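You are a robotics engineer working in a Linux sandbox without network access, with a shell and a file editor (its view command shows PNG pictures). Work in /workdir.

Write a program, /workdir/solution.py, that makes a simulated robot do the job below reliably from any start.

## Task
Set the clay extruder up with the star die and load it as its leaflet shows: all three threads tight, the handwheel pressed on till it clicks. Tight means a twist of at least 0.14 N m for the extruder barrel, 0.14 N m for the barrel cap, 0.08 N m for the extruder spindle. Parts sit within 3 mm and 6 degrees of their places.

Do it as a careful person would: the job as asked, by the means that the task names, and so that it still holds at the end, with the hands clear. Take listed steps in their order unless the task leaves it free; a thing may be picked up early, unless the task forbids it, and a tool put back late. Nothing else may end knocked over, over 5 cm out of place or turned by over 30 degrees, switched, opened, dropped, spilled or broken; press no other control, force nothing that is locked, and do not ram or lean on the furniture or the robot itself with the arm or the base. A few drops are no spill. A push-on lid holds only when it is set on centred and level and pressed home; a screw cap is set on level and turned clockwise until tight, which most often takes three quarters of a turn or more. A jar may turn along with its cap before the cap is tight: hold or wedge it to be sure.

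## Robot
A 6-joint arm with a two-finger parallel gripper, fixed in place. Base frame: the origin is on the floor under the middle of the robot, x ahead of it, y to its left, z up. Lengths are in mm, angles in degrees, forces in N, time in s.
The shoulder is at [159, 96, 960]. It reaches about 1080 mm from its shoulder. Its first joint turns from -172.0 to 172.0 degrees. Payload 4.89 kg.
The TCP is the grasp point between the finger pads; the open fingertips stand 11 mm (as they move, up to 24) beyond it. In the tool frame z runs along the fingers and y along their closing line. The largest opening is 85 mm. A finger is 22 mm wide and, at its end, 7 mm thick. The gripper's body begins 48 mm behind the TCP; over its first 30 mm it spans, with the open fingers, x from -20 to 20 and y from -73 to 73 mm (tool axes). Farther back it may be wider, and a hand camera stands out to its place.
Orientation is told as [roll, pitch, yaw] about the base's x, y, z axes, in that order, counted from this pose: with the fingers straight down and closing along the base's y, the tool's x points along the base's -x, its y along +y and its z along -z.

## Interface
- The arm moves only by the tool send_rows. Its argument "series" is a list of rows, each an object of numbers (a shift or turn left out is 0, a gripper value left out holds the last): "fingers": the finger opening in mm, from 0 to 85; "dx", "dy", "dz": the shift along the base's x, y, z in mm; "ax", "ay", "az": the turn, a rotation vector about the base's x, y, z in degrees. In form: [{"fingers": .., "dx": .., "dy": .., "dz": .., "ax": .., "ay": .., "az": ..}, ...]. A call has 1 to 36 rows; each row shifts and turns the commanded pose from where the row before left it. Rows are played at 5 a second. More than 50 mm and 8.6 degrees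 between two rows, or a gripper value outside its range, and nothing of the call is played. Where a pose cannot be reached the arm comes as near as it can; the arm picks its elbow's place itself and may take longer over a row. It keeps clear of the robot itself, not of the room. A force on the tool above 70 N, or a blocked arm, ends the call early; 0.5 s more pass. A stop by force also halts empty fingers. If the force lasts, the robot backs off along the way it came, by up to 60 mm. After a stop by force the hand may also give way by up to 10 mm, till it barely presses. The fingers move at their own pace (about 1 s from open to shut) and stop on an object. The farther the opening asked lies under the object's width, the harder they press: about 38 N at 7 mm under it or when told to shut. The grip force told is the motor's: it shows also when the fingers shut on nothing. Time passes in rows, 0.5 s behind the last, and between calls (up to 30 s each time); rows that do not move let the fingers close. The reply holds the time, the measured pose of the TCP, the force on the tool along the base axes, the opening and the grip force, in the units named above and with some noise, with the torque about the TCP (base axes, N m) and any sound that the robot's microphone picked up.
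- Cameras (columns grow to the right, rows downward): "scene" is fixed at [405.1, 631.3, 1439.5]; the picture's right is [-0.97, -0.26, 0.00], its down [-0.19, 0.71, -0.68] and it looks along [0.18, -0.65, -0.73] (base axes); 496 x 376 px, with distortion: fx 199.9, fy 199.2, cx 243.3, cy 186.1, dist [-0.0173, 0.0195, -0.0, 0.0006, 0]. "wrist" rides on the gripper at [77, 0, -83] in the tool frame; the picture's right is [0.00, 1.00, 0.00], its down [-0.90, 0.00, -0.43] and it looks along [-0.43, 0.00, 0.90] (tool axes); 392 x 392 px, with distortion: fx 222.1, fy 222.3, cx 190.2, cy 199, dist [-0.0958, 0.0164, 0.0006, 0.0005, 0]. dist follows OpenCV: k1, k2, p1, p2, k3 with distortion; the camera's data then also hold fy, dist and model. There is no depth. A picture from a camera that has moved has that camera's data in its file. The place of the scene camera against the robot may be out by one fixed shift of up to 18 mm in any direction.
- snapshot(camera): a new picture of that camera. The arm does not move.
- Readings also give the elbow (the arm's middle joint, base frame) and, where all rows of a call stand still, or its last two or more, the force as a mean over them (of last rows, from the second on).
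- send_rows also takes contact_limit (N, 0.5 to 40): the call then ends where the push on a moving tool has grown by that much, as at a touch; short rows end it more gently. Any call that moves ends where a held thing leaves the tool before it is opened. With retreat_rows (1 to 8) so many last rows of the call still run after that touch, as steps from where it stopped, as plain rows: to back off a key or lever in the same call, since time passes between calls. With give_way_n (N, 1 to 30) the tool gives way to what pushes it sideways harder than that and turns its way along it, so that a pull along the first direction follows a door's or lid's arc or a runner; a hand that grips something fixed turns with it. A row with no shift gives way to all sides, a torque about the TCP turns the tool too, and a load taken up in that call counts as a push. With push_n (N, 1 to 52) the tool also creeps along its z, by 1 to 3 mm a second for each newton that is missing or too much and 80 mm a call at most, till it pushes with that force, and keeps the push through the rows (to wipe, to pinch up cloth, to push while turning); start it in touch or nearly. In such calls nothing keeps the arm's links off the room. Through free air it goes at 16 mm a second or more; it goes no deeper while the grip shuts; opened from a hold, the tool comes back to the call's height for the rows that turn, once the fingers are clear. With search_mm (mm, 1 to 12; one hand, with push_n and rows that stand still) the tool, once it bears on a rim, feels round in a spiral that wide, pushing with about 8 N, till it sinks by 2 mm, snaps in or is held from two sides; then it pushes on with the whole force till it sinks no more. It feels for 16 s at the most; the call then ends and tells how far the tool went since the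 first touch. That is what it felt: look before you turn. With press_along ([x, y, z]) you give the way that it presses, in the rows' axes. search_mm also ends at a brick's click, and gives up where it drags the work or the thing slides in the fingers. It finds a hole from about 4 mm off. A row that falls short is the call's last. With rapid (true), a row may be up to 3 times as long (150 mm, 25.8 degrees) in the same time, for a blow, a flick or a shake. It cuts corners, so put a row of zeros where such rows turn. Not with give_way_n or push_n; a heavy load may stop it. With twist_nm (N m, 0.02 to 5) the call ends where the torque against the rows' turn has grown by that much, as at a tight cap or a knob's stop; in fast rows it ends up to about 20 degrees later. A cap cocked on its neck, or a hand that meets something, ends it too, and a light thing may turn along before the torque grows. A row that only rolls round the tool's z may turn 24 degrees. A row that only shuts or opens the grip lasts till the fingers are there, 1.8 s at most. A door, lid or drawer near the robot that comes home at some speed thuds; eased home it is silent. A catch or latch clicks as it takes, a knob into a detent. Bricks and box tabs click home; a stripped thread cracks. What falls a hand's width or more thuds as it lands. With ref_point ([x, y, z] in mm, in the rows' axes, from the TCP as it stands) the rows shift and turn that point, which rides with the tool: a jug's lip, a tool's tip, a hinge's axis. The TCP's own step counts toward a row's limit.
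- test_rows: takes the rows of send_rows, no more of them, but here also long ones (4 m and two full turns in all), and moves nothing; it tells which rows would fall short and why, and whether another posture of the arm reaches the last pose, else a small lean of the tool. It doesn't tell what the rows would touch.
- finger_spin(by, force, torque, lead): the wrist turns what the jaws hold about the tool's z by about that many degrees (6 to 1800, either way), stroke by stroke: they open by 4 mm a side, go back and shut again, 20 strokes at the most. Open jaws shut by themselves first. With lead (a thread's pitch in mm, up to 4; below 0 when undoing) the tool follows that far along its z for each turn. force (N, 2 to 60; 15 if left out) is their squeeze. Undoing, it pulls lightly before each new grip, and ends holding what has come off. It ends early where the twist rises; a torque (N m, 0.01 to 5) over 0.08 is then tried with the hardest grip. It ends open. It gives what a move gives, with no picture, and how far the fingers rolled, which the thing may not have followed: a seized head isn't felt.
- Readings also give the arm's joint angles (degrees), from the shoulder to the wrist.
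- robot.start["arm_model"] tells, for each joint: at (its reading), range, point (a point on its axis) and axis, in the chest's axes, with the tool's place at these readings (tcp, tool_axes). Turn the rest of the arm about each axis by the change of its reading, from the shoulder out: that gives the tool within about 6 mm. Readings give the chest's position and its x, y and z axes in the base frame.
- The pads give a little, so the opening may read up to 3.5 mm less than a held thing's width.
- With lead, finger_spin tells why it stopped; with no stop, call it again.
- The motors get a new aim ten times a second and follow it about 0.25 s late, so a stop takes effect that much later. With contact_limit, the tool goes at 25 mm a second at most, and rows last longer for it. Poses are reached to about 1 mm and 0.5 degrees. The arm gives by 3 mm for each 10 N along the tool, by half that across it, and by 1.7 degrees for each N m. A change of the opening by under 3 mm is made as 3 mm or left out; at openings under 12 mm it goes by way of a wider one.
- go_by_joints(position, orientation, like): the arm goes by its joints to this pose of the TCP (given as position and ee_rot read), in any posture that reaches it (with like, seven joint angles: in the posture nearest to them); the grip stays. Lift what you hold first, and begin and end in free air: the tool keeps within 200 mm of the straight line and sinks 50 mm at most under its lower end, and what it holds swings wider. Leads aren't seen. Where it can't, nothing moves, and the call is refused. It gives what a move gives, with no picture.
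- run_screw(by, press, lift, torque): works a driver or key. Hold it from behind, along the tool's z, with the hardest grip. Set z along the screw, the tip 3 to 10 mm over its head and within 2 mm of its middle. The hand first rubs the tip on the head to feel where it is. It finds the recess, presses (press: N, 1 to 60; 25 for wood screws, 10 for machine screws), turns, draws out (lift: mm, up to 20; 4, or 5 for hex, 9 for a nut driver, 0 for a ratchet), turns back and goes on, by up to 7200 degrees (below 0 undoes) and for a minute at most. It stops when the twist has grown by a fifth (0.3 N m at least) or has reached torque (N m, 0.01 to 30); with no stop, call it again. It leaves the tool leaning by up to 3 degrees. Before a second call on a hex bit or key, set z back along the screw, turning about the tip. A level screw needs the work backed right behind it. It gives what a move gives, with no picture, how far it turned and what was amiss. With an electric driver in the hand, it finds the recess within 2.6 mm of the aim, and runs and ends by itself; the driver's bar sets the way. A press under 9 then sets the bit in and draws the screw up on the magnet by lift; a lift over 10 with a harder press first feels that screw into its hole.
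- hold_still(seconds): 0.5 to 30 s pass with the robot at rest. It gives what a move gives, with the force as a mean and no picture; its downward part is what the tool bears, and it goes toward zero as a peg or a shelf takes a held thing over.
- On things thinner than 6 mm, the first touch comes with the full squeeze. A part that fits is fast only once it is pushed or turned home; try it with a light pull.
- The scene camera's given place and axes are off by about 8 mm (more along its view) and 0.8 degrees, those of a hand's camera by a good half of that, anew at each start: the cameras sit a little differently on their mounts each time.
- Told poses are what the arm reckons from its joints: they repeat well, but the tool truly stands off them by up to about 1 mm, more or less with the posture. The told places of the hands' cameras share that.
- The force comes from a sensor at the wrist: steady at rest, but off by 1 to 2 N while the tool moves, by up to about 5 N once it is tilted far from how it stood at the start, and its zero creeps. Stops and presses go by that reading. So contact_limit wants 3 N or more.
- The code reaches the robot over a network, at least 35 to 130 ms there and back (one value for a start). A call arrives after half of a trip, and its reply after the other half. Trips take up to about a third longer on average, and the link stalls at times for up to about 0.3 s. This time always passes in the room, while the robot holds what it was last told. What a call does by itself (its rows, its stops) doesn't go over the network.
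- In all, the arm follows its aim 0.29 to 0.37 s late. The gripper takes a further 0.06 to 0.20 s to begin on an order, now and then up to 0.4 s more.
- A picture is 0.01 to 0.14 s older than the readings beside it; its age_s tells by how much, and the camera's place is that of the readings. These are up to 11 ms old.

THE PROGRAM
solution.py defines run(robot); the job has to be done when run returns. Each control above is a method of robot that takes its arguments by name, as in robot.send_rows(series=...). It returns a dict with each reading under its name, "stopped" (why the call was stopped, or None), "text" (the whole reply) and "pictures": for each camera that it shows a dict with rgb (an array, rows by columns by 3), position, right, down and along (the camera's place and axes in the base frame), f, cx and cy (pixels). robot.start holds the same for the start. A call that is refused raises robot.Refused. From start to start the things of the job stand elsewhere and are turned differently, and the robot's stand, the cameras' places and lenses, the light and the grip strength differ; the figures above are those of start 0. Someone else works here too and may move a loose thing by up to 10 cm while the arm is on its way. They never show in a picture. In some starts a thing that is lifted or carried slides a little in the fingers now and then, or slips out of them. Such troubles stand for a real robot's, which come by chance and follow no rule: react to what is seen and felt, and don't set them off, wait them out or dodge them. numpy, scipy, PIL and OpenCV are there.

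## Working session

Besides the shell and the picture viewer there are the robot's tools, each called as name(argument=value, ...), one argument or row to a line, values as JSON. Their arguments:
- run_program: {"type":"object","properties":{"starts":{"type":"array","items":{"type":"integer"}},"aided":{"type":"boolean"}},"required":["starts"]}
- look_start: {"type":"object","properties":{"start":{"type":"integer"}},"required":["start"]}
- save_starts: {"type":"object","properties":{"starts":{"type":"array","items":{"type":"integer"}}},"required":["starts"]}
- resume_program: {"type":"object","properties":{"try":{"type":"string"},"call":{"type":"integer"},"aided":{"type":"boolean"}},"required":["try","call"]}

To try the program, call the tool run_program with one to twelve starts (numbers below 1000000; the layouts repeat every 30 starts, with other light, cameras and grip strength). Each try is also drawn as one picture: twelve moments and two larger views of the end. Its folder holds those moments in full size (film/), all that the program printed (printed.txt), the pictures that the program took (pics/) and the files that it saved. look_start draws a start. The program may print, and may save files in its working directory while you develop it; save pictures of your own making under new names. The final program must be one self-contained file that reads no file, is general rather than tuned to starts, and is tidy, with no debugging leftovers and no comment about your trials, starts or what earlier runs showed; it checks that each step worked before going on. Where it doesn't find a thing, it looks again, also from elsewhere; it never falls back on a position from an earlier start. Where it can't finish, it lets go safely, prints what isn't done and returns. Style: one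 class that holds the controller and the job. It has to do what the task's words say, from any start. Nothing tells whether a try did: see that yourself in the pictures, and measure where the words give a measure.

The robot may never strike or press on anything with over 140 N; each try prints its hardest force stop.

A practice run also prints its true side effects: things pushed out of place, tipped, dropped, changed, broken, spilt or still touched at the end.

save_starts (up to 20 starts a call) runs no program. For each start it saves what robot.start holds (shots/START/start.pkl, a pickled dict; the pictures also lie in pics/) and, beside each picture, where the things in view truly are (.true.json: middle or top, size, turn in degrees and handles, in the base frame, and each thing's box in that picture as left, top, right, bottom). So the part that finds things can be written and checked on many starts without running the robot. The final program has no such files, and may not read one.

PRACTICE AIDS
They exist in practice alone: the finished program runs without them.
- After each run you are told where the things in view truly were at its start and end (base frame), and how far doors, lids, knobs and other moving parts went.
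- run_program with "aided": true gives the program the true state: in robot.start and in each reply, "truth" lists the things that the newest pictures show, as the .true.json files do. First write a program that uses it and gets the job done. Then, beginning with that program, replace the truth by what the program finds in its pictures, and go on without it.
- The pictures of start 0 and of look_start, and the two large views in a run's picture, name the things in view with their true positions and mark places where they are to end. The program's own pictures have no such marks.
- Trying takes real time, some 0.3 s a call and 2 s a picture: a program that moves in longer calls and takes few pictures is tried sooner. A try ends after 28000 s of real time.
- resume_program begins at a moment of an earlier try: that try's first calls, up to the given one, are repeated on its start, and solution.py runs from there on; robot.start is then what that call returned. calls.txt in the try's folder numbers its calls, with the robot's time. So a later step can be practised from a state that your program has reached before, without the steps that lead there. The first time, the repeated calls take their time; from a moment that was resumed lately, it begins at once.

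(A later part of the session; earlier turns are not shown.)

```bash
cd /workdir; cat src/00_head.py
```

```text
"""Assemble and load the clay extruder as its leaflet shows.

Lengths are in mm, angles in degrees.  Poses are 4 x 4 matrices in the base
frame.  A part's own frame has its origin in the middle of its foot and z along
its axis.  The bench frame has its origin on the table under the stand's seat,
x towards the spindle block and y towards the leaflet.
"""
import itertools
import re

import cv2
import numpy as np
from scipy.optimize import least_squares
from scipy.spatial.transform import Rotation

UP = np.array([0.0, 0.0, 1.0])
TABLE_Z = 740.0
HAND_DOWN = np.diag([-1.0, 1.0, -1.0])

# The arm: foot of the first axis, link lengths and sideways offsets.
ARM_FOOT = np.array([60.0, 0.0, 960.0])
UPPER_ARM, FOREARM, WRIST_SIDE, WRIST_LINK, HAND_LENGTH, ARM_SIDE = 425.0, 392.0, 127.0, 100.0, 242.0, 7.0
JOINT_RANGE = np.array([[-160, 160], [-85, 105], [12, 158], [-55, 260], [25, 155], [-165, 165]])

# The bench, in the bench frame.  Boxes are (x0, x1, y0, y1, z0, z1).
STAND_TOP, SEAT_TOP, BLOCK_TOP = 50.0, 55.0, 37.0
SIDE_WALL, BACK_WALL = 296.0, 456.0
TABLE = (-480, SIDE_WALL, -200, BACK_WALL, -30, 0)
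LEAFLET_HALF, LEAFLET_TOP, LEAFLET_BACK = 210.0, 265.0, np.array([0, 0.883, -0.469])  # the last: its leaning normal
STAND = [(-53, 53, -30, 30, 40, STAND_TOP), (-53, -43, -30, 30, 0, 40), (43, 53, -30, 30, 0, 40),
         (-77, -53, -11, 11, 0, 8), (53, 77, -11, 11, 0, 8)]
BLOCK, HOLE_DEPTH = (120, 180, -20, 40, 0, BLOCK_TOP), 34.0
TRAY, TUBS, LIDS = (-425, -235, -8, 238, 0, 25), (-555, -297, -82, -38, 0, 30), (-600, -257, -157, -113, 0, 12)
STACK = [(23, 50, 80), (15.5, 80, 130), (21, 130, 156), (13, 156, 196), (27.5, 196, 215)]
SURVEY = [(-110, -110, 0), (160, -110, 0), (150, 120, 0), (-110, 120, 0)]
OUTSKIRTS = [(-300, 300, 0), (-300, -100, 0), (230, 200, 0)]

# Each part is a stack of coaxial cylinders (radius, from, to), listed from its foot up.
DIE, LOG, NUT = [(14.0, 0, 10), (8.5, 10, 13)], [(10.6, 0, 16)], (23.0, 0, 24)
SHAPES = {
    'die': DIE, 'ribbon die': DIE, 'hair die': DIE,
    'seal': [(14.0, 0, 9)],
    'barrel': [NUT, (15.5, 24, 90)],
    'pink log': LOG, 'yellow log': LOG, 'teal log': LOG,
    'piston': [(11.0, 0, 14)],
    'cap': [(20.7, 0, 15), (9.0, 15, 20)],
    'spindle': [(3.8, 0, 40), (13.0, 40, 53), (3.3, 53, 63)],
    'handwheel': [(12.0, 0, 9), (24.5, 9, 21)],
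}
# The tilts from upright at which a part rests: first as it is laid out, then as it may after a fall.
RESTS = dict.fromkeys(SHAPES, (0, 90)) | {
    'die': (0, 90, 180), 'barrel': (95.5, 0, 180), 'cap': (0, 180), 'spindle': (90, 77), 'handwheel': (0, 90, 180)}

# Where parts are gripped: width, height on the axis and lowest height of the fingertips.  The first grip fits a part.
LOG_GRIP = [(21.2, 13, 9)]
GRIPS = {'die': [(28, 7, 3), (28, 3, 3)], 'seal': [(28, 6, 2.5)], 'piston': [(22, 11, 7.5)],
         'pink log': LOG_GRIP, 'yellow log': LOG_GRIP, 'teal log': LOG_GRIP,
         'cap': [(41, 10, 4), (41, 6, 4)], 'handwheel': [(48, 15, 10), (48, 12, 10)],
         'barrel': [(31, 75, 58), (31, 86, 70), (31, 60, 43), (31, 46, 29), (46, 12, 3), (46, 3, 3)],
         'spindle': [(26, 46.5, 40), (7.6, 20, 3), (7.6, 6, 3)]}

# The leaflet's order.  Heights over the table: the rim that a part's foot has to pass, the foot when the hand
# has set the part in, and the face that the fingertips can touch once it is fitted.
STEPS = {'die': (55, 53, 65.7), 'seal': (66, 63, 72), 'barrel': (72, 55, 140),
         'pink log': (140, 132.5, 140), 'yellow log': (140, 132.5, 140), 'teal log': (140, 132.5, 140),
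         'piston': (140, 134, 140), 'cap': (140, 135, 150), 'spindle': (150, 142, 188),
         'handwheel': (197.5, 189.5, 209)}
FILLING = {'pink log': 87, 'yellow log': 103, 'teal log': 119, 'piston': 134}  # their tops in the barrel
DRAG = 18.0  # how far a tilted part is drawn over the table to swivel it onto its foot
SLACK = 1.1  # how far the face of a fitted part may be off
THREADS = {'barrel': (1.5, 0.3), 'cap': (1.5, 0.3), 'spindle': (1.2, 0.18)}  # pitch, and twist to give in N m


def unit(v):
    return v / np.linalg.norm(v, axis=-1, keepdims=True)


def turn(vector):
    """Rotation matrix of a rotation vector in degrees."""
    return Rotation.from_rotvec(np.array(vector, float), degrees=True).as_matrix()


def turn_of(matrix):
    return Rotation.from_matrix(matrix).as_rotvec(degrees=True)


def make_pose(position=(0, 0, 0), rotation=np.eye(3)):
    pose = np.eye(4)
    pose[:3, :3], pose[:3, 3] = rotation, position
    return pose


def shifted(pose, shift):
    pose = pose.copy()
    pose[..., :3, 3] += shift
    return pose


def apply(pose, points):
    """Points of a pose's own frame in the frame around it."""
    return np.asarray(points, float) @ np.swapaxes(pose[..., :3, :3], -1, -2) + (
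        pose[:3, 3] if pose.ndim == 2 else pose[:, None, :3, 3])


def invert(pose):
    return np.linalg.inv(pose)


def hand_rotation(yaw, tilt=0.0, bank=0.0):
    """A positive tilt lowers the camera and points the fingers away from it; a bank raises one finger."""
    return turn([0, 0, yaw]) @ turn([bank, 0, 0]) @ turn([0, -tilt, 0]) @ HAND_DOWN


def line(start, goal, step, step_turn=6.0):
    """Poses on the straight way after start, up to goal."""
    shift, swing = goal[:3, 3] - start[:3, 3], turn_of(goal[:3, :3] @ start[:3, :3].T)
    count = int(np.ceil(max(np.linalg.norm(shift) / step, np.linalg.norm(swing) / step_turn, 1e-6)))
    return np.array([make_pose(start[:3, 3] + shift * s, turn(swing * s) @ start[:3, :3])
                     for s in np.arange(1, count + 1) / count])


def ring(radius, height, count=24):
    angle = np.arange(count) * 2 * np.pi / count
    return np.stack([radius * np.cos(angle), radius * np.sin(angle), np.full(count, float(height))], 1)


def box(x0, x1, y0, y1, z0, z1):
    """Points on a box, so that a part of it can be drawn where the rest is out of view."""
    return np.array(list(itertools.product(np.linspace(x0, x1, 5), np.linspace(y0, y1, 5), (z0, z1))))


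def cylinder(radius, start, end):
    return np.vstack([ring(radius, start), ring(radius, end)])


def skin(name):
    """Points all over a part, in its own frame."""
    return np.vstack([ring(radius, height, 12) for radius, start, end in SHAPES[name]
                      for height in np.linspace(start, end, 2 + int(end - start) // 15)])


def beyond(*excesses):
    """Distance from a solid, negative inside, from how far points lie outside it in each direction."""
    return np.sqrt(sum(np.maximum(each, 0) ** 2 for each in excesses)) + np.minimum(np.maximum.reduce(excesses), 0)


def shape_distance(shape, pose, points):
    local = apply(invert(pose), points)
    off_axis, along = np.hypot(local[..., 0], local[..., 1]), local[..., 2]
    return np.min([beyond(off_axis - radius, np.maximum(start - along, along - end)) for radius, start, end in shape], 0)


def centre(name, pose):
    return apply(pose, skin(name).mean(0))


def overlaps(name, pose, parts):
    """Whether a part would reach deep into any of some others, given by name."""
    def enters(first, place, second, other):
        core = (apply(place, skin(first)) + centre(first, place)) / 2
        return shape_distance(SHAPES[second], other, core).min() < 0

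    return any(enters(name, pose, *each) or enters(*each, name, pose) for each in parts.items())


def level_of(name, pose):
    """The height over the table of what a part lies on."""
    lowest = apply(pose, skin(name))[:, 2].min() - TABLE_Z
    return min((0, BLOCK_TOP, STAND_TOP), key=lambda level: abs(level - lowest))


def resting(name, tilt, level=0):
    """The pose of a part that rests at a tilt, at a height over the table."""
    rotation = turn([0, tilt, 0])
    return make_pose(UP * (TABLE_Z + level - (skin(name) @ rotation[2]).min()), rotation)


def lies(pose):
    return abs(pose[2, 2]) < 0.7


def heading_of(direction):
    return np.degrees(np.arctan2(direction[1], direction[0]))


def spun(pose, angle, about):
    """A pose turned about the plumb line through a point."""
    return make_pose(about, turn(UP * angle)) @ shifted(pose, -np.asarray(about))


def tip_reach(opening):
    """How far the fingertips stand beyond the TCP."""
    return np.sqrt(57.0 ** 2 - (opening / 2 - 5.5) ** 2) - 32.4


def hand_spheres(opening):
    """The hand as spheres (x, y, z, radius) in the tool frame."""
    half, tip = opening / 2, tip_reach(opening)
    outline = [(0, 0), (4, 0), (7.5, 0), (13, 7), (0, 8), (13.5, 14), (0, 16), (14, 22), (0, 25), (14, 32)]
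    side = [(x, half + y, tip - z, 0) for x in (-11, -5.5, 0, 5.5, 11) for y, z in outline]
    knuckle = np.array([half + 24, tip - 52])
    crank = np.array([np.interp(opening, [0, 28, 85], [50, 57, 63]), np.interp(opening, [0, 28, 85], [-62, -70, -88])])
    side += [(x, *(knuckle + (crank - knuckle) * s), 10) for x in (-5, 5) for s in (0, 0.33, 0.67, 1)]
    side += [(x, half + 9, tip - 45, 9) for x in (-11, 11)] + [(x, 25, -70, 14) for x in (-7, 7)]
    body = [(0, 0, -63, 16), (80, 0, -99, 22), (55, 0, -117, 9), (-42, 0, -94, 18), (-42, 0, -112, 18)]
    body += [(0, 0, z, 42) for z in (-112, -140, -170, -205)]
    return np.array(side + [(x, -y, z, r) for x, y, z, r in side] + body, float)


def grasp_pose(point, rotation, width, floor, depth, aside=6):
    """The tool pose that has a point between the pads at a depth, or as deep as fingertips over a floor get.

    A slanted hand has the point up to aside off the pads' middle, towards their lower edge.
    """
    across, between, along = np.abs(rotation[2])
    aside = -np.sign(rotation[2, 0]) * min(aside, 16 * across)
    depth = min(depth, (point[2] - floor - (11 - abs(aside)) * across - (width / 2 + 9) * between) / along)
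    return make_pose(point - rotation @ [aside, 0, tip_reach(width) - depth], rotation)


def slanted_grasps(name, pose):
    """The two tool poses that take a lying part by its top end, so that it can be stood up."""
    width, height, _ = GRIPS[name][0]
    return [grasp_pose(apply(pose, UP * height), hand_rotation(heading_of(pose[:3, 2]) + yaw, tilt), width, TABLE_Z + 2.5, 10)
            for yaw, tilt in ((0, -45), (180, 45))]


def lean_of(pose):
    """The tilt of the hand that sets a part upright, from the part's pose in the tool frame."""
    return np.degrees(np.arctan2(-pose[..., 0, 2], -pose[..., 2, 2]))


def solve_arm(poses):
    """Joint angles for tool poses, whether they can be had, and the arm's links as spheres."""
    x, z = poses[:, :3, 0], poses[:, :3, 2]
    wrist = poses[:, :3, 3] - HAND_LENGTH * z - ARM_FOOT
    offset = (WRIST_SIDE + ARM_SIDE) / np.hypot(wrist[:, 0], wrist[:, 1])
    pan = np.arctan2(wrist[:, 1], wrist[:, 0]) - np.arcsin(np.minimum(offset, 1))
    out = np.stack([np.cos(pan), np.sin(pan), 0 * pan], 1)
    side = np.cross(UP, out)
    lean = np.arctan2(-z[:, 2], (z * out).sum(1))
    link = out * np.sin(lean)[:, None] + UP * np.cos(lean)[:, None]
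    bend = wrist - WRIST_LINK * link
    end = bend - WRIST_SIDE * side
    r, h = (end * out).sum(1), end[:, 2]
    elbow = np.arccos(np.clip((r * r + h * h - UPPER_ARM ** 2 - FOREARM ** 2) / (2 * UPPER_ARM * FOREARM), -1, 1))
    lift = np.arctan2(r, h) - np.arctan2(FOREARM * np.sin(elbow), UPPER_ARM + FOREARM * np.cos(elbow))
    joints = np.degrees(np.stack([
        pan, lift, elbow, lift + elbow + np.pi / 2 - lean, np.arccos(np.clip((z * side).sum(1), -1, 1)),
        np.arctan2((np.cross(x, link) * z).sum(1), -(link * x).sum(1))], 1))
    reachable = ((joints >= JOINT_RANGE[:, 0]) & (joints <= JOINT_RANGE[:, 1])).all(1) & (offset < 0.8)
    top = UPPER_ARM * (out * np.sin(lift)[:, None] + UP * np.cos(lift)[:, None]) + ARM_SIDE * side
    centres = [wrist, wrist - 25 * z, (wrist + bend) / 2, bend, bend - 25 * link, (bend + end) / 2, end, end - 25 * side]
    centres += [end + (top - end) * s for s in (0.2, 0.4, 0.6, 0.8, 1)]
    return joints, reachable, np.stack(centres, 1) + ARM_FOOT


def tool_pose(joints):
    pan, lift, elbow, pitch, swing, roll = np.radians(joints)
    out = np.array([np.cos(pan), np.sin(pan), 0])
    side, lean = np.cross(UP, out), lift + elbow + np.pi / 2 - pitch
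    upper, fore, link, normal = (out * np.sin(a) + UP * np.cos(a) for a in (lift, lift + elbow, lean, lean + np.pi / 2))
    z = normal * np.sin(swing) + side * np.cos(swing)
    x = turn(z * np.degrees(roll)) @ -link
    position = (ARM_FOOT + UPPER_ARM * upper + FOREARM * fore + (WRIST_SIDE + ARM_SIDE) * side
                + WRIST_LINK * link + HAND_LENGTH * z)
    return make_pose(position, np.stack([x, np.cross(z, x), z], 1))


def project(view, points):
    """Pixels of points; those out of the lens's field come back far off the picture."""
    local = (np.asarray(points, float) - view['pose'][:3, 3]) @ view['pose'][:3, :3]
    x, y = np.moveaxis(local[..., :2] / np.maximum(local[..., 2:], 1e-3), -1, 0)
    k1, k2, p1, p2, k3 = view['dist']
    r2 = np.minimum(x * x + y * y, 3.0)
    scale = 1 + r2 * (k1 + r2 * (k2 + r2 * k3))
    bent = np.stack([x * scale + 2 * p1 * x * y + p2 * (r2 + 2 * x * x),
                     y * scale + 2 * p2 * x * y + p1 * (r2 + 2 * y * y)], -1)
    return np.where((r2 < 3.0)[..., None], bent * np.diag(view['K'])[:2] + view['K'][:2, 2], -1e4)


def on_plane(view, pixels, z):
    """Where the rays through pixels meet the level z."""
    flat = cv2.undistortPoints(np.array(pixels, float).reshape(-1, 1, 2), view['K'], view['dist']).reshape(-1, 2)
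    rays = np.c_[flat, np.ones(len(flat))] @ view['pose'][:3, :3].T
    eye = view['pose'][:3, 3]
    return eye + rays * (z - eye[2]) / np.minimum(rays[:, 2:], -1e-3)


def sample(image, pixels):
    """Nearest values of a map at pixels, zero outside it."""
    column, row = np.moveaxis(np.round(pixels).astype(int), -1, 0)
    inside = (column >= 0) & (row >= 0) & (column < image.shape[1]) & (row < image.shape[0])
    return image[row * inside, column * inside] * inside


def grid(xs, ys, z):
    return np.array([(x, y, z) for x in xs for y in ys], float)


def camera_pose(picture):
    axes = np.stack([picture['right'], picture['down'], picture['along']], 1)
    return make_pose(picture['position'], Rotation.from_matrix(axes).as_matrix())
```

```bash
cd /workdir; cat src/01_vision.py
```

```text
def mark(colour, cylinders, holes=()):
    return colour, [cylinder(*each) for each in cylinders], [cylinder(*each) for each in holes]


# Colours as logarithms of red and of blue over green, counted from those of the table.
COLOURS = {'red': (1.0, -0.05), 'pink': (0.57, 0.25), 'teal': (-0.85, 0.0), 'blue': (-0.28, 0.33),
           'wood': (0.41, -0.37), 'brass': (0.28, -0.72), 'yellow': (0.3, -1.5)}
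GREY, TABLE_COLOUR, UNSEEN = 0.085, np.array([0.0, -0.11]), 0.3

# What a thing looks like: marks, each a colour with the convex solids that show it and those cut out of them.
MARKS = {
    'die': [mark('brass', DIE)],
    'ribbon die': [mark('grey', DIE)],
    'hair die': [mark('black', DIE)],
    'seal': [mark('red', SHAPES['seal'], [(8.5, 4.5, 4.5)])],
    'barrel': [mark('grey', [NUT]), mark('grey', SHAPES['barrel'][1:]), mark('edge', SHAPES['barrel'])],
    'pink log': [mark('pink', LOG)],
    'yellow log': [mark('yellow', LOG)],
    'teal log': [mark('teal', LOG)],
    'piston': [mark('grey', SHAPES['piston']), mark('white', [(11.0, 9, 14)])],
    'cap': [mark('brass', SHAPES['cap'][1:], [(3.5, 20, 20)]), mark('black', SHAPES['cap'][:1], SHAPES['cap'][1:])],
    'spindle': [mark('brass', SHAPES['spindle'][1:2]), mark('grey', SHAPES['spindle'][::2], SHAPES['spindle'][1:2])],
    'handwheel': [mark('red', SHAPES['handwheel'])],
    'tipped cap': [mark('black', SHAPES['cap'][:1])],
    'tipped piston': [mark('grey', SHAPES['piston'])],
    'seat': [mark('not blue', [(17.8, 0, 0)])],
    'hole': [mark('shade', [(4.5, 0, 0)])],
    'block': [('wood', [box(-30, 30, -30, 30, -BLOCK_TOP, 0)], [])],
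    'knob': [mark('brass', SHAPES['spindle'][1:2], SHAPES['spindle'][2:])],
    'bench': [('blue', [box(*each) for each in STAND], [ring(17.8, SEAT_TOP)]), ('wood', [box(*BLOCK)], [])],
}
# Where two things fit the same spot, the one with more to show is believed.
HEAD_START = {'spindle': 0.5, 'cap': 0.5, 'barrel': 0.5, 'handwheel': 0.3,
              'piston': 0.2, 'hair die': 0.2, 'tipped cap': 0.2, 'seal': 0.1}
FAINT, CLEAR, SURE = 0.3, 0.44, 0.6  # scores of matches


def ramp(values, start, end):
    return np.clip((values - start) / (end - start), 0, 1)


def guise(name, pose):
    """The key of a thing's marks: some show others when they are not upright."""
    return f'tipped {name}' if pose[2, 2] < 0.7 and f'tipped {name}' in MARKS else name


def merit(score, name, pose):
    return score + HEAD_START.get(guise(name, pose), 0) * ramp(score, FAINT, CLEAR)


def read_picture(picture, pose):
    """A picture with its lens, its camera's pose and its logarithmic colours."""
    log = cv2.GaussianBlur(np.log(np.asarray(picture['rgb'], np.float32) + 3), (0, 0), 0.7)
    return {'pose': pose, 'dist': np.array(picture.get('dist', np.zeros(5)), float),
            'K': np.array([[picture['f'], 0, picture['cx']],
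                           [0, picture.get('fy', picture['f']), picture['cy']], [0, 0, 1]], float),
            'tint': log[..., ::2] - log[..., 1:2], 'light': log.mean(2), 'hidden': np.zeros(log.shape[:2], bool)}


def edges(image):
    """Squared slopes of an image as complex numbers, so that dark to light counts like light to dark."""
    smooth = cv2.GaussianBlur(image, (0, 0), 1.0)
    return (cv2.Scharr(smooth, -1, 1, 0) + 1j * cv2.Scharr(smooth, -1, 0, 1)) ** 2


def layers(values):
    return np.dstack([values.real, values.imag]).astype(np.float32)


def surround(values):
    return cv2.GaussianBlur(values, (0, 0), 14) + 0.3 * cv2.GaussianBlur(values, (0, 0), 40)


def coloured(view, table_colour):
    """The view with a map for each colour: how much of it each pixel shows, from 0 to 1."""
    tint, maps = (view['tint'] - table_colour).astype(np.float32), {}
    red, blue = tint[..., 0], tint[..., 1]
    for name, (r, b) in COLOURS.items():
        size = np.hypot(r, b)
        along, across = (red * r + blue * b) / size, np.abs(red * b - blue * r) / size
        maps[name] = ramp(along / size, 0.1, 0.75) * ramp(across / (0.06 + 0.14 * np.abs(along)), 1.5, 0.9)
    maps['yellow'] *= ramp(-blue, 0.8, 1.15)
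    maps['brass'] *= ramp(-blue, 1.3, 1.0)
    maps['not blue'] = 1 - maps['blue']
    maps['table'] = ramp(np.linalg.norm(cv2.GaussianBlur(tint, (0, 0), 1.2), axis=2), 0.06, 0.025)
    weight = maps['table'] * (view['light'] > np.median(view['light']) - 0.7) + 1e-4
    light = view['light'] - surround(view['light'] * weight) / surround(weight)
    plain = ramp(np.hypot(red - GREY, blue), 0.35, 0.2)
    greyness = np.maximum(np.clip(red / GREY, -0.4, 1.2), ramp(light, 0.2, 0.55) * 1.4 - 0.4)
    maps['grey'] = greyness * ramp(np.hypot(red - GREY, blue), 0.2, 0.13)
    slits = grow(cv2.morphologyEx(light, cv2.MORPH_BLACKHAT, np.ones((7, 7), np.uint8)), 3)
    maps['white'] = plain * ramp(light, 0.15, 0.35) * ramp(slits, 0.2, 0.1)
    maps['black'] = plain * ramp(light + 0.2 * maps['table'], -0.1, -0.4)
    maps['shade'] = ramp(view['light'] - cv2.GaussianBlur(view['light'], (0, 0), 14), -0.1, -0.6)
    slopes = edges(view['light']) + edges(red) + edges(blue)
    strength = np.abs(slopes) + 1e-9
    maps['edge'] = layers(1.7 * slopes / strength * ramp(np.sqrt(strength / np.median(strength)), 1.5, 4))
    return hide(dict(view, maps=maps), view['hidden'])


def hide(view, mask):
    maps = {name: values.astype(np.float32) for name, values in view['maps'].items()}
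    for name, values in maps.items():
        values[mask] = UNSEEN * (name != 'edge')
    return dict(view, hidden=view['hidden'] | mask, maps=maps)


def draw(outlines, corner, size, fine=4):
    """How much of each pixel of a window the convex hulls of some sets of pixels cover."""
    canvas = np.zeros(np.multiply(size[::-1], fine), np.uint8)
    for pixels in outlines:
        pixels = (pixels[pixels[:, 0] > -1e3] - corner + 0.5) * fine - 0.5
        if len(pixels) > 2:
            cv2.fillConvexPoly(canvas, cv2.convexHull(np.round(pixels * 8).astype(np.int32)), 255, shift=3)
    return cv2.resize(canvas, tuple(size), interpolation=cv2.INTER_AREA).astype(np.float32) / 255


def grow(mask, pixels):
    return cv2.dilate(mask, cv2.getStructuringElement(cv2.MORPH_ELLIPSE, (2 * pixels + 1,) * 2))


def covered(view, pose, solids, margin):
    """Mask of what convex solids, given by their points in the frame of a pose, cover in a picture."""
    outlines = [project(view, apply(pose, solid)) for solid in solids]
    return grow(draw(outlines, 0, view['light'].shape[::-1], 1), margin) > 0


def shown(view, name, pose):
    """The share of a part that lies in the open part of a picture."""
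    return sample(~view['hidden'], project(view, apply(pose, skin(name)))).mean()


def hand_solids(opening):
    """What the hand's camera sees of the hand, as convex solids in the tool frame."""
    half, tip = opening / 2, tip_reach(opening)
    pad, back = box(-11, 11, half, half + 7.5, tip - 38, tip), box(-8, 8, half + 4, half + 14.5, tip - 38, tip - 6)
    link = np.vstack([box(-19, 19, half + 0.5, half + 17, tip - 48, tip - 43), box(-19, 19, 6, 20, -66, -66)])
    knuckle, pivot = box(-14, 14, half + 10, half + 34, tip - 45, tip - 45), box(-14, 14, 30, 75, -70, -70)
    crank = np.vstack(np.linspace(knuckle, pivot, 6))
    return [box(-19, 19, -60, 60, -70, -54)] + [
        solid * [1, side, 1] for solid in (pad, back, link, crank) for side in (-1, 1)]


def middle(name, pose):
    """The middle of a thing's first mark."""
    return apply(pose, np.vstack(MARKS[guise(name, pose)][0][1]).mean(0))


def match(view, name, pose, reach):
    """Slide a thing level, by up to reach pixels, to where its marks fit a picture best.

    A mark scores by how much more of its colour lies inside it than just around it.  Returns (score, pose).
    """
    marks = [(colour, *[[project(view, apply(pose, solid)) for solid in solids] for solids in groups])
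             for colour, *groups in MARKS[guise(name, pose)]]
    pixels = np.vstack([outline for _, outlines, _ in marks for outline in outlines])
    if pixels.min() < -300 or pixels.max() > 800:
        return 0.0, pose
    band = int(np.clip(np.ptp(pixels, axis=0).min() / 6, 3, 7))
    corner = np.floor(pixels.min(0)).astype(int) - 2 * band
    size = np.ceil(pixels.max(0)).astype(int) + 2 * band + 1 - corner
    offset = np.c_[np.eye(2), reach - corner]
    masks = [(colour, draw(solids, corner, size) * (1 - draw(holes, corner, size))) for colour, solids, holes in marks]
    scores = 1
    for colour, inside in masks:
        if colour == 'edge':
            outline = edges(inside)
            kernel, beyond = layers(outline / (np.abs(outline).sum() + 1e-3)), 0
        else:
            around = np.maximum(grow(inside, band) - sum(mask for other, mask in masks if other == colour), 0)
            kernel, beyond = inside / (inside.sum() + 1e-3) - around / (around.sum() + 1e-3), UNSEEN
        window = cv2.warpAffine(view['maps'][colour], offset, tuple(size + 2 * reach), borderValue=beyond)
        kernel = cv2.GaussianBlur(kernel, (0, 0), band / 4)
        scores = scores * np.maximum(cv2.matchTemplate(window, kernel, cv2.TM_CCORR), 0.02) ** (1 / len(marks))
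    row, column = np.unravel_index(scores[1:-1, 1:-1].argmax(), (2 * reach - 1,) * 2)
    peak = scores[row:row + 3, column:column + 3]
    shift = np.array([column + summit(*peak[1]), row + summit(*peak[:, 1])]) + 1 - reach
    spot = middle(name, pose)
    start, end = on_plane(view, project(view, spot) + [0 * shift, shift], spot[2])
    return float(peak[1, 1]), shifted(pose, end - start)


def summit(before, at, after):
    """Where a parabola through three evenly spaced values has its top, from -1 to 1."""
    return float(np.clip((after - before) / max(2 * (2 * at - before - after), 1e-6), -1, 1))


def refine(view, name, pose, reach=4, turning=False):
    """Match a thing closely, turning it too if asked.  Returns (score, pose)."""
    score, pose = match(view, name, pose, reach)
    for step in (10, 6, 4, 3) if turning else ():
        pivot = middle(name, pose)
        scores = [match(view, name, spun(pose, side * step, pivot), 4)[0] for side in (-1, 1)]
        score, pose = match(view, name, spun(pose, step * summit(scores[0], score, scores[1]), pivot), 4)
    for _ in range(2):
        score, pose = match(view, name, pose, 3)
    return score, pose


def candidates(view, name, rest, count=4):
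    """Matches (score, pose) for a part that lies somewhere at the tilt and height of a pose."""
    turning, pivot = lies(rest), middle(name, rest)
    near = view['pose'][2, 3] - pivot[2] < 190
    blobs = cv2.GaussianBlur(view['maps'][MARKS[guise(name, rest)][0][0]] * ~view['hidden'], (0, 0), 7 if near else 3)
    blobs += 0.2 * cv2.GaussianBlur(blobs, (0, 0), 12)
    rows, columns = np.nonzero((blobs >= grow(blobs, 16 if near else 9)) & (blobs > 0.15))
    order = np.argsort(-blobs[rows, columns])[:2 * count]
    found = []
    for spot in on_plane(view, np.c_[columns, rows][order], pivot[2]) if len(order) else ():
        pose = shifted(rest, spot - pivot)
        reach = int(np.clip(260 * max(SHAPES[name][0][0], 14) / np.linalg.norm(spot - view['pose'][:3, 3]), 4, 36))
        trials = [match(view, name, spun(pose, yaw, spot), reach) for yaw in range(0, 360 if turning else 1, 12)]
        found.append(max(trials, key=lambda each: each[0]))
    found.sort(key=lambda each: -each[0])
    return [refine(view, name, pose, turning=turning) for score, pose in found[:count] if score > 0.25]


def agreement(views, name, pose):
    """Match a part in several pictures; the score drops where they disagree on its place.  Returns (score, pose)."""
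    scores, poses = zip(*(match(view, name, pose, 6) for view in views))
    places, weights = np.array(poses)[:, :3, 3], np.square(scores) + 1e-6
    place = np.average(places, 0, weights)
    spread = np.average(np.linalg.norm(places - place, axis=1), 0, weights)
    return np.mean(scores) * (1 - 0.12 * spread), make_pose(place, pose[:3, :3])


def with_balls(view, pose):
    """The handwheel's pose, turned so that its x points at one of the six balls on its rim."""
    rim = sample(view['maps']['red'], project(view, apply(pose, ring(26, 15, 120))))
    return pose @ make_pose(rotation=turn(-UP * np.angle(np.fft.rfft(rim)[6], deg=True) / 6))


def die_face_up(views, pose):
    """The pose of a die that lies flat, with its boss up only if the boss's edge shows around the star."""
    level, spot = level_of('die', pose), pose[:3, 3] * [1, 1, 0]
    circles = spot + np.vstack([ring(radius, TABLE_Z + level + 11.5, 36) for radius in (8.5, 9.2, 10)])
    edge = np.mean([sample(np.linalg.norm(view['maps']['edge'], axis=2), project(view, circles)) for view in views])
    return shifted(resting('die', 0 if edge > 0.65 else 180, level), spot)


def guess_bench(view):
    """Rough match (score, pose) of stand, spindle block and tray in a picture, whatever its colour cast."""
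    red, blue = np.moveaxis(view['tint'] - TABLE_COLOUR, -1, 0)
    paint = (blue > 0.24) & (red < -0.2)
    wood = (red > 0.22) & (red < 0.8) & (blue < -0.11) & (blue > -0.84)
    rows, columns = np.nonzero(paint)
    if not len(rows):
        return 0.0, None
    spots = on_plane(view, np.c_[columns, rows], TABLE_Z + STAND_TOP)[:, :2]
    spots = np.unique(np.round(spots[np.abs(np.linalg.norm(spots, axis=1) - 700) < 400] / 8), axis=0) * 8
    marks = [(grid(np.linspace(-47, 47, 6), np.linspace(-24, 24, 4), STAND_TOP), paint, 1.0),
             (grid((128, 150, 172), (-12, 10, 32), BLOCK_TOP), wood, 0.6),
             (grid(np.linspace(-410, -250, 4), np.linspace(10, 220, 4), 5), wood, 0.5)]
    best, poses = (0.0, None), np.array([make_pose([*spot, TABLE_Z]) for spot in spots])
    for yaw in range(0, 360 if len(spots) else 0, 4):
        poses[:, :3, :3] = turn(UP * yaw)
        score = sum(weight * sample(mask, project(view, apply(poses, points))).mean(1) for points, mask, weight in marks)
        if score.max() > best[0]:
            best = score.max(), poses[score.argmax()].copy()
    return best


def fit_border(views, frames, bare, paper):
    """The frame in which some points show the bare table and their partners don't, or None."""
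    scores = np.zeros(len(frames))
    for view in views:
        outer, inner = (project(view, apply(frames, points)) for points in (bare, paper))
        seen = sample(~view['hidden'], outer) & sample(~view['hidden'], inner)
        scores += (seen * (sample(view['maps']['table'], outer) - sample(view['maps']['table'], inner))).sum(1)
    return frames[scores.argmax()] if scores.max() > 5 else None


def fit_leaflet(views, bench):
    """A frame on the middle of the leaflet's foot, with x along it, and how far the leaflet may reach sideways."""
    feet = np.array([bench @ make_pose([30, y, 0], turn(UP * yaw))
                     for y in np.arange(130, 320, 3.0) for yaw in np.arange(-21, 22, 1.5)])
    foot = fit_border(views, feet, *(grid(np.linspace(-170, 170, 18), [y], 0) for y in (-6, 6)))
    if foot is None:
        return None
    slope = np.outer(np.arange(10, 100, 10), np.cross(LEAFLET_BACK, [-1, 0, 0]))
    sides = [np.vstack([slope + [side * (LEAFLET_HALF + off), 0, 0] for side in (-1, 1)]) for off in (5, -5)]
    centred = fit_border(views, foot @ np.array([make_pose([x, 0, 0]) for x in range(-70, 71, 2)]), *sides)
    return (foot, LEAFLET_HALF + 70) if centred is None else (centred, LEAFLET_HALF + 5)
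```

```bash
cd /workdir; cat src/10_motion.py src/20_looking.py
```

```text
class ExtruderJob:
    """The controller and the job.  What goes wrong raises RuntimeError, and the step is tried again."""

    def __init__(self, robot):
        self.robot = robot
        self.state = robot.start
        self.aim = self.tool
        self.mount = invert(self.tool) @ camera_pose(robot.start['pictures']['wrist'])
        self.table_colour = TABLE_COLOUR
        self.bench = self.leaflet = self.hole = None
        self.block, self.leaflet_half = np.array(BLOCK, float), LEAFLET_HALF + 70
        self.loose, self.scores, self.last_seen = {}, {}, {}
        self.upset = set()  # parts that may no longer rest as they were laid out
        self.held, self.empty_width = None, 0.0  # the load as (name, pose in the tool)
        self.placed = None  # a part that was let go at the assembly and is not checked yet
        self.fitted, self.stack_top, self.touch_error = [], SEAT_TOP, 0.0
        self.clicked = False
        self.retries, self.chance = 0, np.random.default_rng(0)

    # ---- The room as obstacles

    @property
    def furniture(self):
        return [*STAND, self.block, TRAY, TUBS, LIDS]

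    def on_axis(self, height):
        return apply(self.bench, UP * height)

    def room_distance(self, points, without=None):
        """Distance of points from the furniture, the assembly and the loose things, the table aside."""
        x, y, z = np.moveaxis(apply(invert(self.bench), points), -1, 0)
        local = apply(invert(self.leaflet), points)
        leaflet = beyond(-local @ LEAFLET_BACK, np.abs(local[..., 0]) - self.leaflet_half, z - LEAFLET_TOP)
        nearest = np.minimum.reduce([SIDE_WALL - x, BACK_WALL - y, leaflet - 3])
        if without != 'stack':
            nearest = np.minimum(nearest, np.maximum(shape_distance(STACK, self.bench, points), z - self.stack_top))
        low = z < 160
        x, y, z, points = x[low], y[low], z[low], points[low]
        near = [beyond(np.maximum(x0 - x, x - x1), np.maximum(y0 - y, y - y1), np.maximum(z0 - z, z - z1))
                for x0, x1, y0, y1, z0, z1 in self.furniture]
        near += [shape_distance(SHAPES[name], pose, points) - 3 * (name == 'handwheel')
                 for name, pose in self.loose.items() if name != without]
        nearest[low] = np.minimum(nearest[low], np.minimum.reduce(near))
        return nearest

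    def clearance(self, poses, opening, load=None, without=None):
        """Room around hand, arm and load (name, pose in the tool) at each pose; negative where it can't be had."""
        poses = np.reshape(poses, (-1, 4, 4))
        _, reachable, links = solve_arm(poses)
        room = np.full(len(poses), -100.0)
        if not reachable.any():
            return room
        spheres = hand_spheres(opening)
        hand = apply(poses[reachable], spheres[:, :3])
        pedestal = np.linalg.norm(hand[..., :2] - ARM_FOOT[:2], axis=-1) - 150
        above_table = 4 * (hand[..., 2] - spheres[:, 3] - TABLE_Z)
        gaps = [np.minimum(self.room_distance(hand, without), pedestal) - spheres[:, 3], above_table,
                np.minimum(self.room_distance(links[reachable], without), links[reachable, :, 2] - TABLE_Z) - 55]
        if load:
            gaps.append(self.room_distance(apply(poses[reachable] @ load[1], skin(load[0])), without))
        room[reachable] = np.hstack(gaps).min(1)
        return room

    def in_sight(self, eyes, points, without=None):
        """For each eye, the share of points that nothing in the room hides from it."""
        points = np.reshape(points, (1, -1, 1, 3))
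        rays = points + unit(np.reshape(eyes, (-1, 1, 1, 3)) - points) * np.arange(4, 150, 7.0)[:, None]
        return (self.room_distance(rays, without).min(2) > 0).mean(1)

    # ---- Moving

    @property
    def tool(self):
        rotation = Rotation.from_euler('xyz', self.state['ee_rot'], degrees=True).as_matrix()
        return make_pose(self.state['position'], rotation @ HAND_DOWN)

    @property
    def width(self):
        return float(np.clip(self.state['width'], 0, 85))

    def send(self, rows, **options):
        """Play rows; returns why they were stopped, or None."""
        self.state = self.robot.send_rows(series=rows, **options)
        stopped = self.state['stopped']
        self.clicked |= bool(re.search('heard:.*(snap|click)', self.state['text']))
        if stopped or 'push_n' in options:
            self.aim = self.tool
        if self.held and self.width < self.empty_width:
            name, place = self.held[0], centre(self.held[0], self.tool @ self.held[1])
            self.held, self.last_seen[name] = None, shifted(resting(name, 0), place * [1, 1, 0])
            self.upset.add(name)
            if np.linalg.norm((place - self.on_axis(0))[:2]) < 50:
                self.placed = name
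            raise RuntimeError(f'the {name} slipped out of the fingers')
        return stopped

    def follow(self, poses, rest=2, **options):
        """Go through poses, a row each; returns why the move was stopped, or None."""
        poses = list(poses) + [poses[-1]] * rest
        for first in range(0, len(poses), 36):
            rows = []
            for pose in poses[first:first + 36]:
                step = np.r_[pose[:3, 3] - self.aim[:3, 3], turn_of(pose[:3, :3] @ self.aim[:3, :3].T)]
                rows.append(dict(zip(('dx', 'dy', 'dz', 'ax', 'ay', 'az'), np.round(step, 4).tolist())))
                self.aim = pose
            stopped = self.send(rows, **options)
            if stopped:
                return stopped
        return None

    def move(self, goal, step=10.0, **options):
        return self.follow(line(self.aim, goal, step), **options)

    def lower(self, depth, step, force):
        """Go straight down, by that much or till the tool touches."""
        start = self.aim
        if self.move(shifted(start, -UP * depth), step, contact_limit=force):
            self.aim = shifted(start, UP * (self.tool - start)[2, 3])

    def settle(self, goal):
        """Go to a nearby pose in free air and take out what the arm misses it by."""
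        self.move(goal)
        for _ in range(2):
            miss = (goal - self.tool)[:3, 3] * [1, 1, 0.5]
            if np.linalg.norm(miss) < 0.7 and np.linalg.norm(turn_of((invert(goal) @ self.tool)[:3, :3])) < 0.7:
                break
            self.aim = shifted(self.tool, 0.3 * unit(miss + 1e-9))
            self.move(goal)

    def set_fingers(self, opening):
        self.send([{'fingers': float(np.clip(opening, 0, 85))}])

    @staticmethod
    def raised(pose, level):
        """The pose lifted to a level, drawn in towards the arm as far as its reach demands."""
        inward = unit((ARM_FOOT - pose[:3, 3]) * [1, 1, 0])
        for pull in range(0, 200, 10):
            high = shifted(pose, UP * max(level - pose[2, 3], 0) + inward * pull)
            if solve_arm(high[None])[1][0]:
                return high
        return pose

    def rise(self, level):
        """Go up till the fingertips are at a level, or a little over it."""
        goal = self.raised(self.aim, level + tip_reach(self.width) + 6)
        for _ in range(3):
            if self.tool[2, 3] < goal[2, 3] - 6:
                self.move(goal)
                self.aim = self.tool

    @staticmethod
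    def swing(start, goal, step):
        """Poses between two others, evenly by the joints, easing in and out."""
        first, last = solve_arm(np.array([start, goal]))[0]
        rough = np.array([tool_pose(first + (last - first) * s) for s in np.linspace(0, 1, 9)])
        length = np.linalg.norm(np.diff(rough[:, :3, 3], axis=0), axis=1).max()
        angle = np.linalg.norm(turn_of(rough[1:, :3, :3] @ rough[:-1, :3, :3].transpose(0, 2, 1)), axis=1).max()
        count = int(np.ceil(8 * 1.25 * max(length / step, angle / 8.0, 1e-3)))
        share = np.arange(1, count + 1) / count
        share = (share + share * share * (3 - 2 * share)) / 2
        return np.array([tool_pose(first + (last - first) * s) for s in share])

    def route(self, goal):
        """The lowest free way to a pose, or None: up, across (if need be, by the front of the stand) and down."""
        def room(poses):
            return self.clearance(poses, self.width, self.held).min()

        front = apply(self.bench, [-60, -120, 0])
        facing = heading_of(front - ARM_FOOT) - 12
        for level, detour in itertools.product(TABLE_Z + np.arange(50, 420, 25), (False, True)):
            stations = [self.raised(self.aim, level), self.raised(goal, level)]
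            if detour:
                roll = solve_arm(np.array(stations))[0][:, 5].mean()
                stations.insert(1, make_pose([*front[:2], level], hand_rotation(facing - roll)))
            legs = list(zip(stations, stations[1:]))
            across = np.vstack([self.swing(a, b, 15.0) for a, b in legs])
            wanted = 14 if level < TABLE_Z + 150 else np.clip(room([stations[0], stations[-1]]) - 1, 5, 14)
            if room(across) < wanted or self.held and apply(across @ self.held[1], skin(self.held[0]))[..., 2].min() < TABLE_Z + 20:
                continue
            ends = (self.aim, stations[0]), (goal, stations[-1])
            if all(room(line(end, station, 6.0)) > min(room(end), 3) - 1.5 for end, station in ends):
                return np.vstack([line(self.aim, stations[0], 20.0),
                                  *[self.swing(a, b, 30.0 if self.held else 42.0) for a, b in legs],
                                  line(stations[-1], goal, 20.0)])
        return None

    def effort(self, poses, room, ample=7.0):
        """What it costs to use poses: turning the wrist, and having less than ample room.  Retries vary it."""
        rolls, now = solve_arm(poses)[0][:, 5], solve_arm(self.aim[None])[0][0, 5]
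        cost = 0.05 * np.abs(rolls - now) + 0.08 * np.abs(rolls) + 60 * (1 - np.minimum(room / ample, 1))
        cost += self.chance.uniform(0, 8 * min(self.retries, 3), len(poses))
        return np.where(room > 0.2 * ample, cost, np.inf)

    def travel(self, poses, costs=(0,), needed=True):
        """Go through free air to the cheapest of some poses that there is a way to; returns its index."""
        for index in np.argsort(costs)[:min(np.isfinite(costs).sum(), 10)]:
            way = self.route(poses[index])
            if way is not None:
                stopped = self.follow(way)
                if stopped:
                    raise RuntimeError(stopped)
                error = invert(poses[index]) @ self.tool
                if np.linalg.norm(error[:3, 3]) > 2 or np.linalg.norm(turn_of(error[:3, :3])) > 1:
                    self.aim = self.tool
                    self.move(poses[index])
                return index
        if needed:
            raise RuntimeError('there is no free way for the arm')
        return None

    # ---- Looking

    def look(self, camera='wrist'):
        picture = self.robot.snapshot(camera=camera)['pictures'][camera]
        if camera == 'scene':
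            return read_picture(picture, camera_pose(picture))
        view = dict(read_picture(picture, self.tool @ self.mount), tool=self.tool)
        view['hidden'] = covered(view, self.tool, hand_solids(self.width), 4)
        return coloured(view, self.table_colour)

    def look_at(self, target, distance, close=False, without=None, side=UP):
        """Take a picture of a point from a side, as nearly as the arm allows; a close one past the fingers."""
        offset = apply(self.mount, unit(np.array([0, -0.47 if close else -0.15, 1])) * distance)
        rotations = [hand_rotation(yaw, tilt) for tilt in range(-20, 41, 10) for yaw in range(0, 360, 15)]
        poses = np.array([make_pose(target - rotation @ offset, rotation) for rotation in rotations])
        eyes = (poses @ self.mount)[:, :3, 3]
        costs = self.effort(poses, self.clearance(poses, self.width), 25)
        costs += 2 * np.degrees(np.arccos(np.minimum(unit(eyes - target) @ side, 1)))
        self.travel(poses, costs + 100 * (1 - self.in_sight(eyes, target + ring(20, 0, 6), without)), needed=close)
        return self.look()

    def first_views(self):
        """The scene camera's picture, then the hand camera's all around."""
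        yield self.look('scene')
        for pan in (0, 35, -35, 70, -70):
            facing = turn(UP * pan)
            self.follow(self.swing(self.aim, make_pose(ARM_FOOT + facing @ [400, 130, 120], facing @ HAND_DOWN), 40.0))
            yield self.look()
            yield self.look('scene')

    def find_bench(self):
        """Find the stand, and with it the bench; learn the table's colour."""
        for view in self.first_views():
            score, self.bench = guess_bench(view)
            if score < 0.95:
                continue
            self.leaflet = self.bench @ make_pose([30, 160, 0])
            view = self.look_at(apply(self.bench, [20, 0, STAND_TOP]), 340)
            self.table_colour = np.median(view['tint'][~self.open_top(view, TABLE)['hidden']], 0)
            view = coloured(view, self.table_colour)
            for reach in (70, 12):
                score, self.bench = refine(view, 'bench', self.bench, reach, turning=True)
            if score > 0.5:
                self.leaflet = self.bench @ make_pose([30, 180, 0])
                return view
        raise RuntimeError('the stand is nowhere to be seen')

    def calibrate(self, overview):
        """Fix the seat's place, and how the camera sits on the hand, by looking at the seat from all sides."""
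        seat, sightings = self.on_axis(SEAT_TOP), []
        facing = solve_arm(make_pose(seat, HAND_DOWN)[None])[0][0, 0]
        for roll, height, back in ((-150, 30, 77), (-90, 35, 0), (-60, 130, 77), (30, 30, 77), (90, 35, 0), (120, 130, 77)):
            rotation = hand_rotation(facing - roll)
            pose = make_pose(seat + UP * height - rotation[:, 0] * back, rotation)
            if self.clearance(pose, self.width)[0] > 3:
                self.travel([pose])
                view = self.look()
                score, found = refine(view, 'seat', make_pose(seat), 45)
                if score > 0.45:
                    sightings.append((view, project(view, found[:3, 3])))
        if len(sightings) < 4:
            raise RuntimeError('the seat on the stand cannot be made out')

        def misfit(numbers):
            change = make_pose(numbers[:3], turn(numbers[3:6]))
            errors = [project(dict(view, pose=view['pose'] @ change), seat + np.r_[numbers[6:], 0]) - pixel
                      for view, pixel in sightings]
            return np.r_[np.ravel(errors), 0.03 * numbers[:3], 0.3 * numbers[3:6]]

        numbers = least_squares(misfit, np.zeros(8)).x
        self.mount = self.mount @ make_pose(numbers[:3], turn(numbers[3:6]))
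        overview['pose'] = overview['tool'] @ self.mount
        self.bench = refine(overview, 'bench', self.bench, 12, turning=True)[1]
        self.bench[:2, 3] = seat[:2] + numbers[6:]

    def survey(self, overview):
        """Look the table over for the leaflet and the loose things."""
        views = [overview] + [self.look_at(apply(self.bench, spot), 300) for spot in SURVEY]
        self.leaflet, self.leaflet_half = fit_leaflet(views, self.bench) or (self.leaflet, self.leaflet_half)
        for view in views:
            self.notice(view)

    def open_top(self, view, support):
        """The view with all hidden but the open top of the table, the stand or the block."""
        x0, x1, y0, y1, _, level = support
        rows, columns = np.indices(view['hidden'].shape)
        spots = on_plane(view, np.c_[columns.ravel(), rows.ravel()], TABLE_Z + level).reshape(*rows.shape, 3)
        x, y, _ = np.moveaxis(apply(invert(self.bench), spots), -1, 0)
        outside = np.maximum.reduce([x0 - x, x - x1, y0 - y, y - y1]) > (15 if level else -2)
        eye, spots = (apply(invert(self.leaflet), each) for each in (view['pose'][:3, 3], spots))
        before, behind = max(-eye @ LEAFLET_BACK, 1), np.maximum(spots @ LEAFLET_BACK + 3, 0)
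        crossing = (eye[0] * behind + spots[..., 0] * before) / (before + behind)
        outside |= (behind > 0) & (np.minimum(np.abs(crossing), np.abs(spots[..., 0])) < self.leaflet_half)
        solids = [box(*each) for each in self.furniture if each[5] > level] + [cylinder(24, STAND_TOP, self.stack_top)]
        return hide(view, outside | covered(view, self.bench, solids, 1))

    def open_tops(self, view):
        return {support[5]: self.open_top(view, support) for support in (TABLE, self.block, STAND[0])}

    def sightings(self, tops, name):
        """Matches (score, pose) for a thing on the open tops of a picture."""
        fits, rests = [], [(RESTS[name][0], 0)]
        if name in self.last_seen:
            pose = self.last_seen[name]
            level, tilt = level_of(name, pose), np.degrees(np.arccos(np.clip(pose[2, 2], -1, 1)))
            fits, rests = [refine(tops[level], name, pose, 8, lies(pose))], [(tilt, level)]
        for tilt, level in itertools.product(RESTS[name], tops) if name in self.upset else rests:
            fits += candidates(tops[level], name, resting(name, tilt, level))
        return [(score, pose) for score, pose in fits if score > FAINT and shown(tops[level_of(name, pose)], name, pose) > 0.5]

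    def notice(self, view):
        """Bring the list of loose things up to date: what a picture shows vies with what it does not refute."""
        tops = self.open_tops(view)
        matches = [(score, name, pose) for name in SHAPES if name not in self.fitted
                   for score, pose in self.sightings(tops, name)]
        for name, pose in self.loose.items():
            top = tops[level_of(name, pose)]
            if shown(top, name, pose) < 0.85 or match(top, name, pose, 8)[0] > 0.25:
                matches.append((self.scores[name], name, pose))
        if self.hole is not None and 'spindle' not in self.fitted:
            score, pose = refine(view, 'knob', make_pose(self.hole), 6)
            if score > CLEAR:
                matches.append((2, 'spindle', pose))
                self.upset.discard('spindle')
        self.loose = {}
        for score, name, pose in sorted(matches, key=lambda each: -merit(*each)):
            if name not in self.loose and not overlaps(name, pose, self.loose):
                self.remember(name, pose, score)

    def remember(self, name, pose, score=SURE):
        self.loose[name] = self.last_seen[name] = pose
        self.scores[name] = min(score, SURE)

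    def examine(self, name, side):
        """Look at a part from close by; returns its pose, or None if it is not where it was thought to be."""
        points = apply(self.loose[name], skin(name))
        spot, large = points.mean(0), np.ptp(points[:, :2], axis=0).max() > 60
        view = self.look_at(np.r_[spot[:2], points[:, 2].max()], 170 if large else 120, True, name, side)
        self.loose.pop(name)
        self.notice(view)
        if name not in self.loose or np.linalg.norm(centre(name, self.loose[name]) - spot) > (60 if name in self.upset else 15):
            return None
        if name in self.upset:
            self.look_around(name, view)
        pose = self.loose[name]
        return with_balls(view, pose) if name == 'handwheel' and not lies(pose) else pose

    def look_around(self, name, view):
        """Tell how a part rests by also looking at it from three sides: only the right pose fits every picture."""
        spot = centre(name, self.loose[name])
        views = [view] + [self.look_at(spot, 170, True, name, side) for side in unit(ring(0.7, 1, 3))]
        tops = [self.open_tops(each) for each in views]
        guesses = [self.loose[name]] + [guess for each in tops for _, guess in self.sightings(each, name)]
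        guesses += [spun(guess, 180, middle(name, guess)) for guess in guesses if lies(guess)]
        score, pose = max((agreement([each[level_of(name, guess)] for each in tops], name, guess) for guess in guesses),
                          key=lambda each: each[0] + 0.2 * (name == 'cap' and each[1][2, 2] > 0.7))
        self.remember(name, die_face_up(views, pose) if name == 'die' and not lies(pose) else pose, score)
        self.upset.discard(name)

    def locate(self, name):
        """Find a part and fix its pose.  A faint match counts only once the whole table was looked over."""
        spots = [(apply(self.bench, spot), 300) for spot in SURVEY + OUTSKIRTS]
        spots += [(spot, 210) for spot in apply(self.bench, grid((-200, -60, 80, 220), (-110, 10, 130), 0))]
        if name in self.last_seen:
            spots.insert(0, (np.r_[centre(name, self.last_seen[name])[:2], TABLE_Z], 300))
        sides = itertools.cycle([UP, *unit(ring(0.35, 1, 3))])
        for count, (spot, distance) in enumerate(spots):
            for _ in range(3):
                if name in self.loose and (self.scores[name] > CLEAR and self.retries < 3 or count > len(SURVEY + OUTSKIRTS)):
                    pose = self.examine(name, next(sides))
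                    if pose is not None:
                        return pose
            if count:
                self.upset.add(name)
            self.notice(self.look_at(spot, distance))
        raise RuntimeError(f'the {name} is nowhere to be seen')

    def find_hole(self):
        """Fix the place of the spindle block, which is loose, and of its hole."""
        for distance in (120, 160, 200):
            mouth = make_pose(apply(self.bench, [self.block[:2].mean(), self.block[2:4].mean(), BLOCK_TOP]))
            score, found = refine(self.look_at(mouth[:3, 3], distance, True), 'hole', mouth, 14)
            if score < 0.4:
                found = refine(self.look_at(mouth[:3, 3], 300), 'block', make_pose(mouth[:3, 3], self.bench[:3, :3]), 90)[1]
            self.block[:4] += np.repeat((found - mouth)[:3, 3] @ self.bench[:3, :2], 2)
            if score >= 0.4:
                self.hole = found[:3, 3] - UP * HOLE_DEPTH
                return
        raise RuntimeError('the hole in the spindle block cannot be made out')
```

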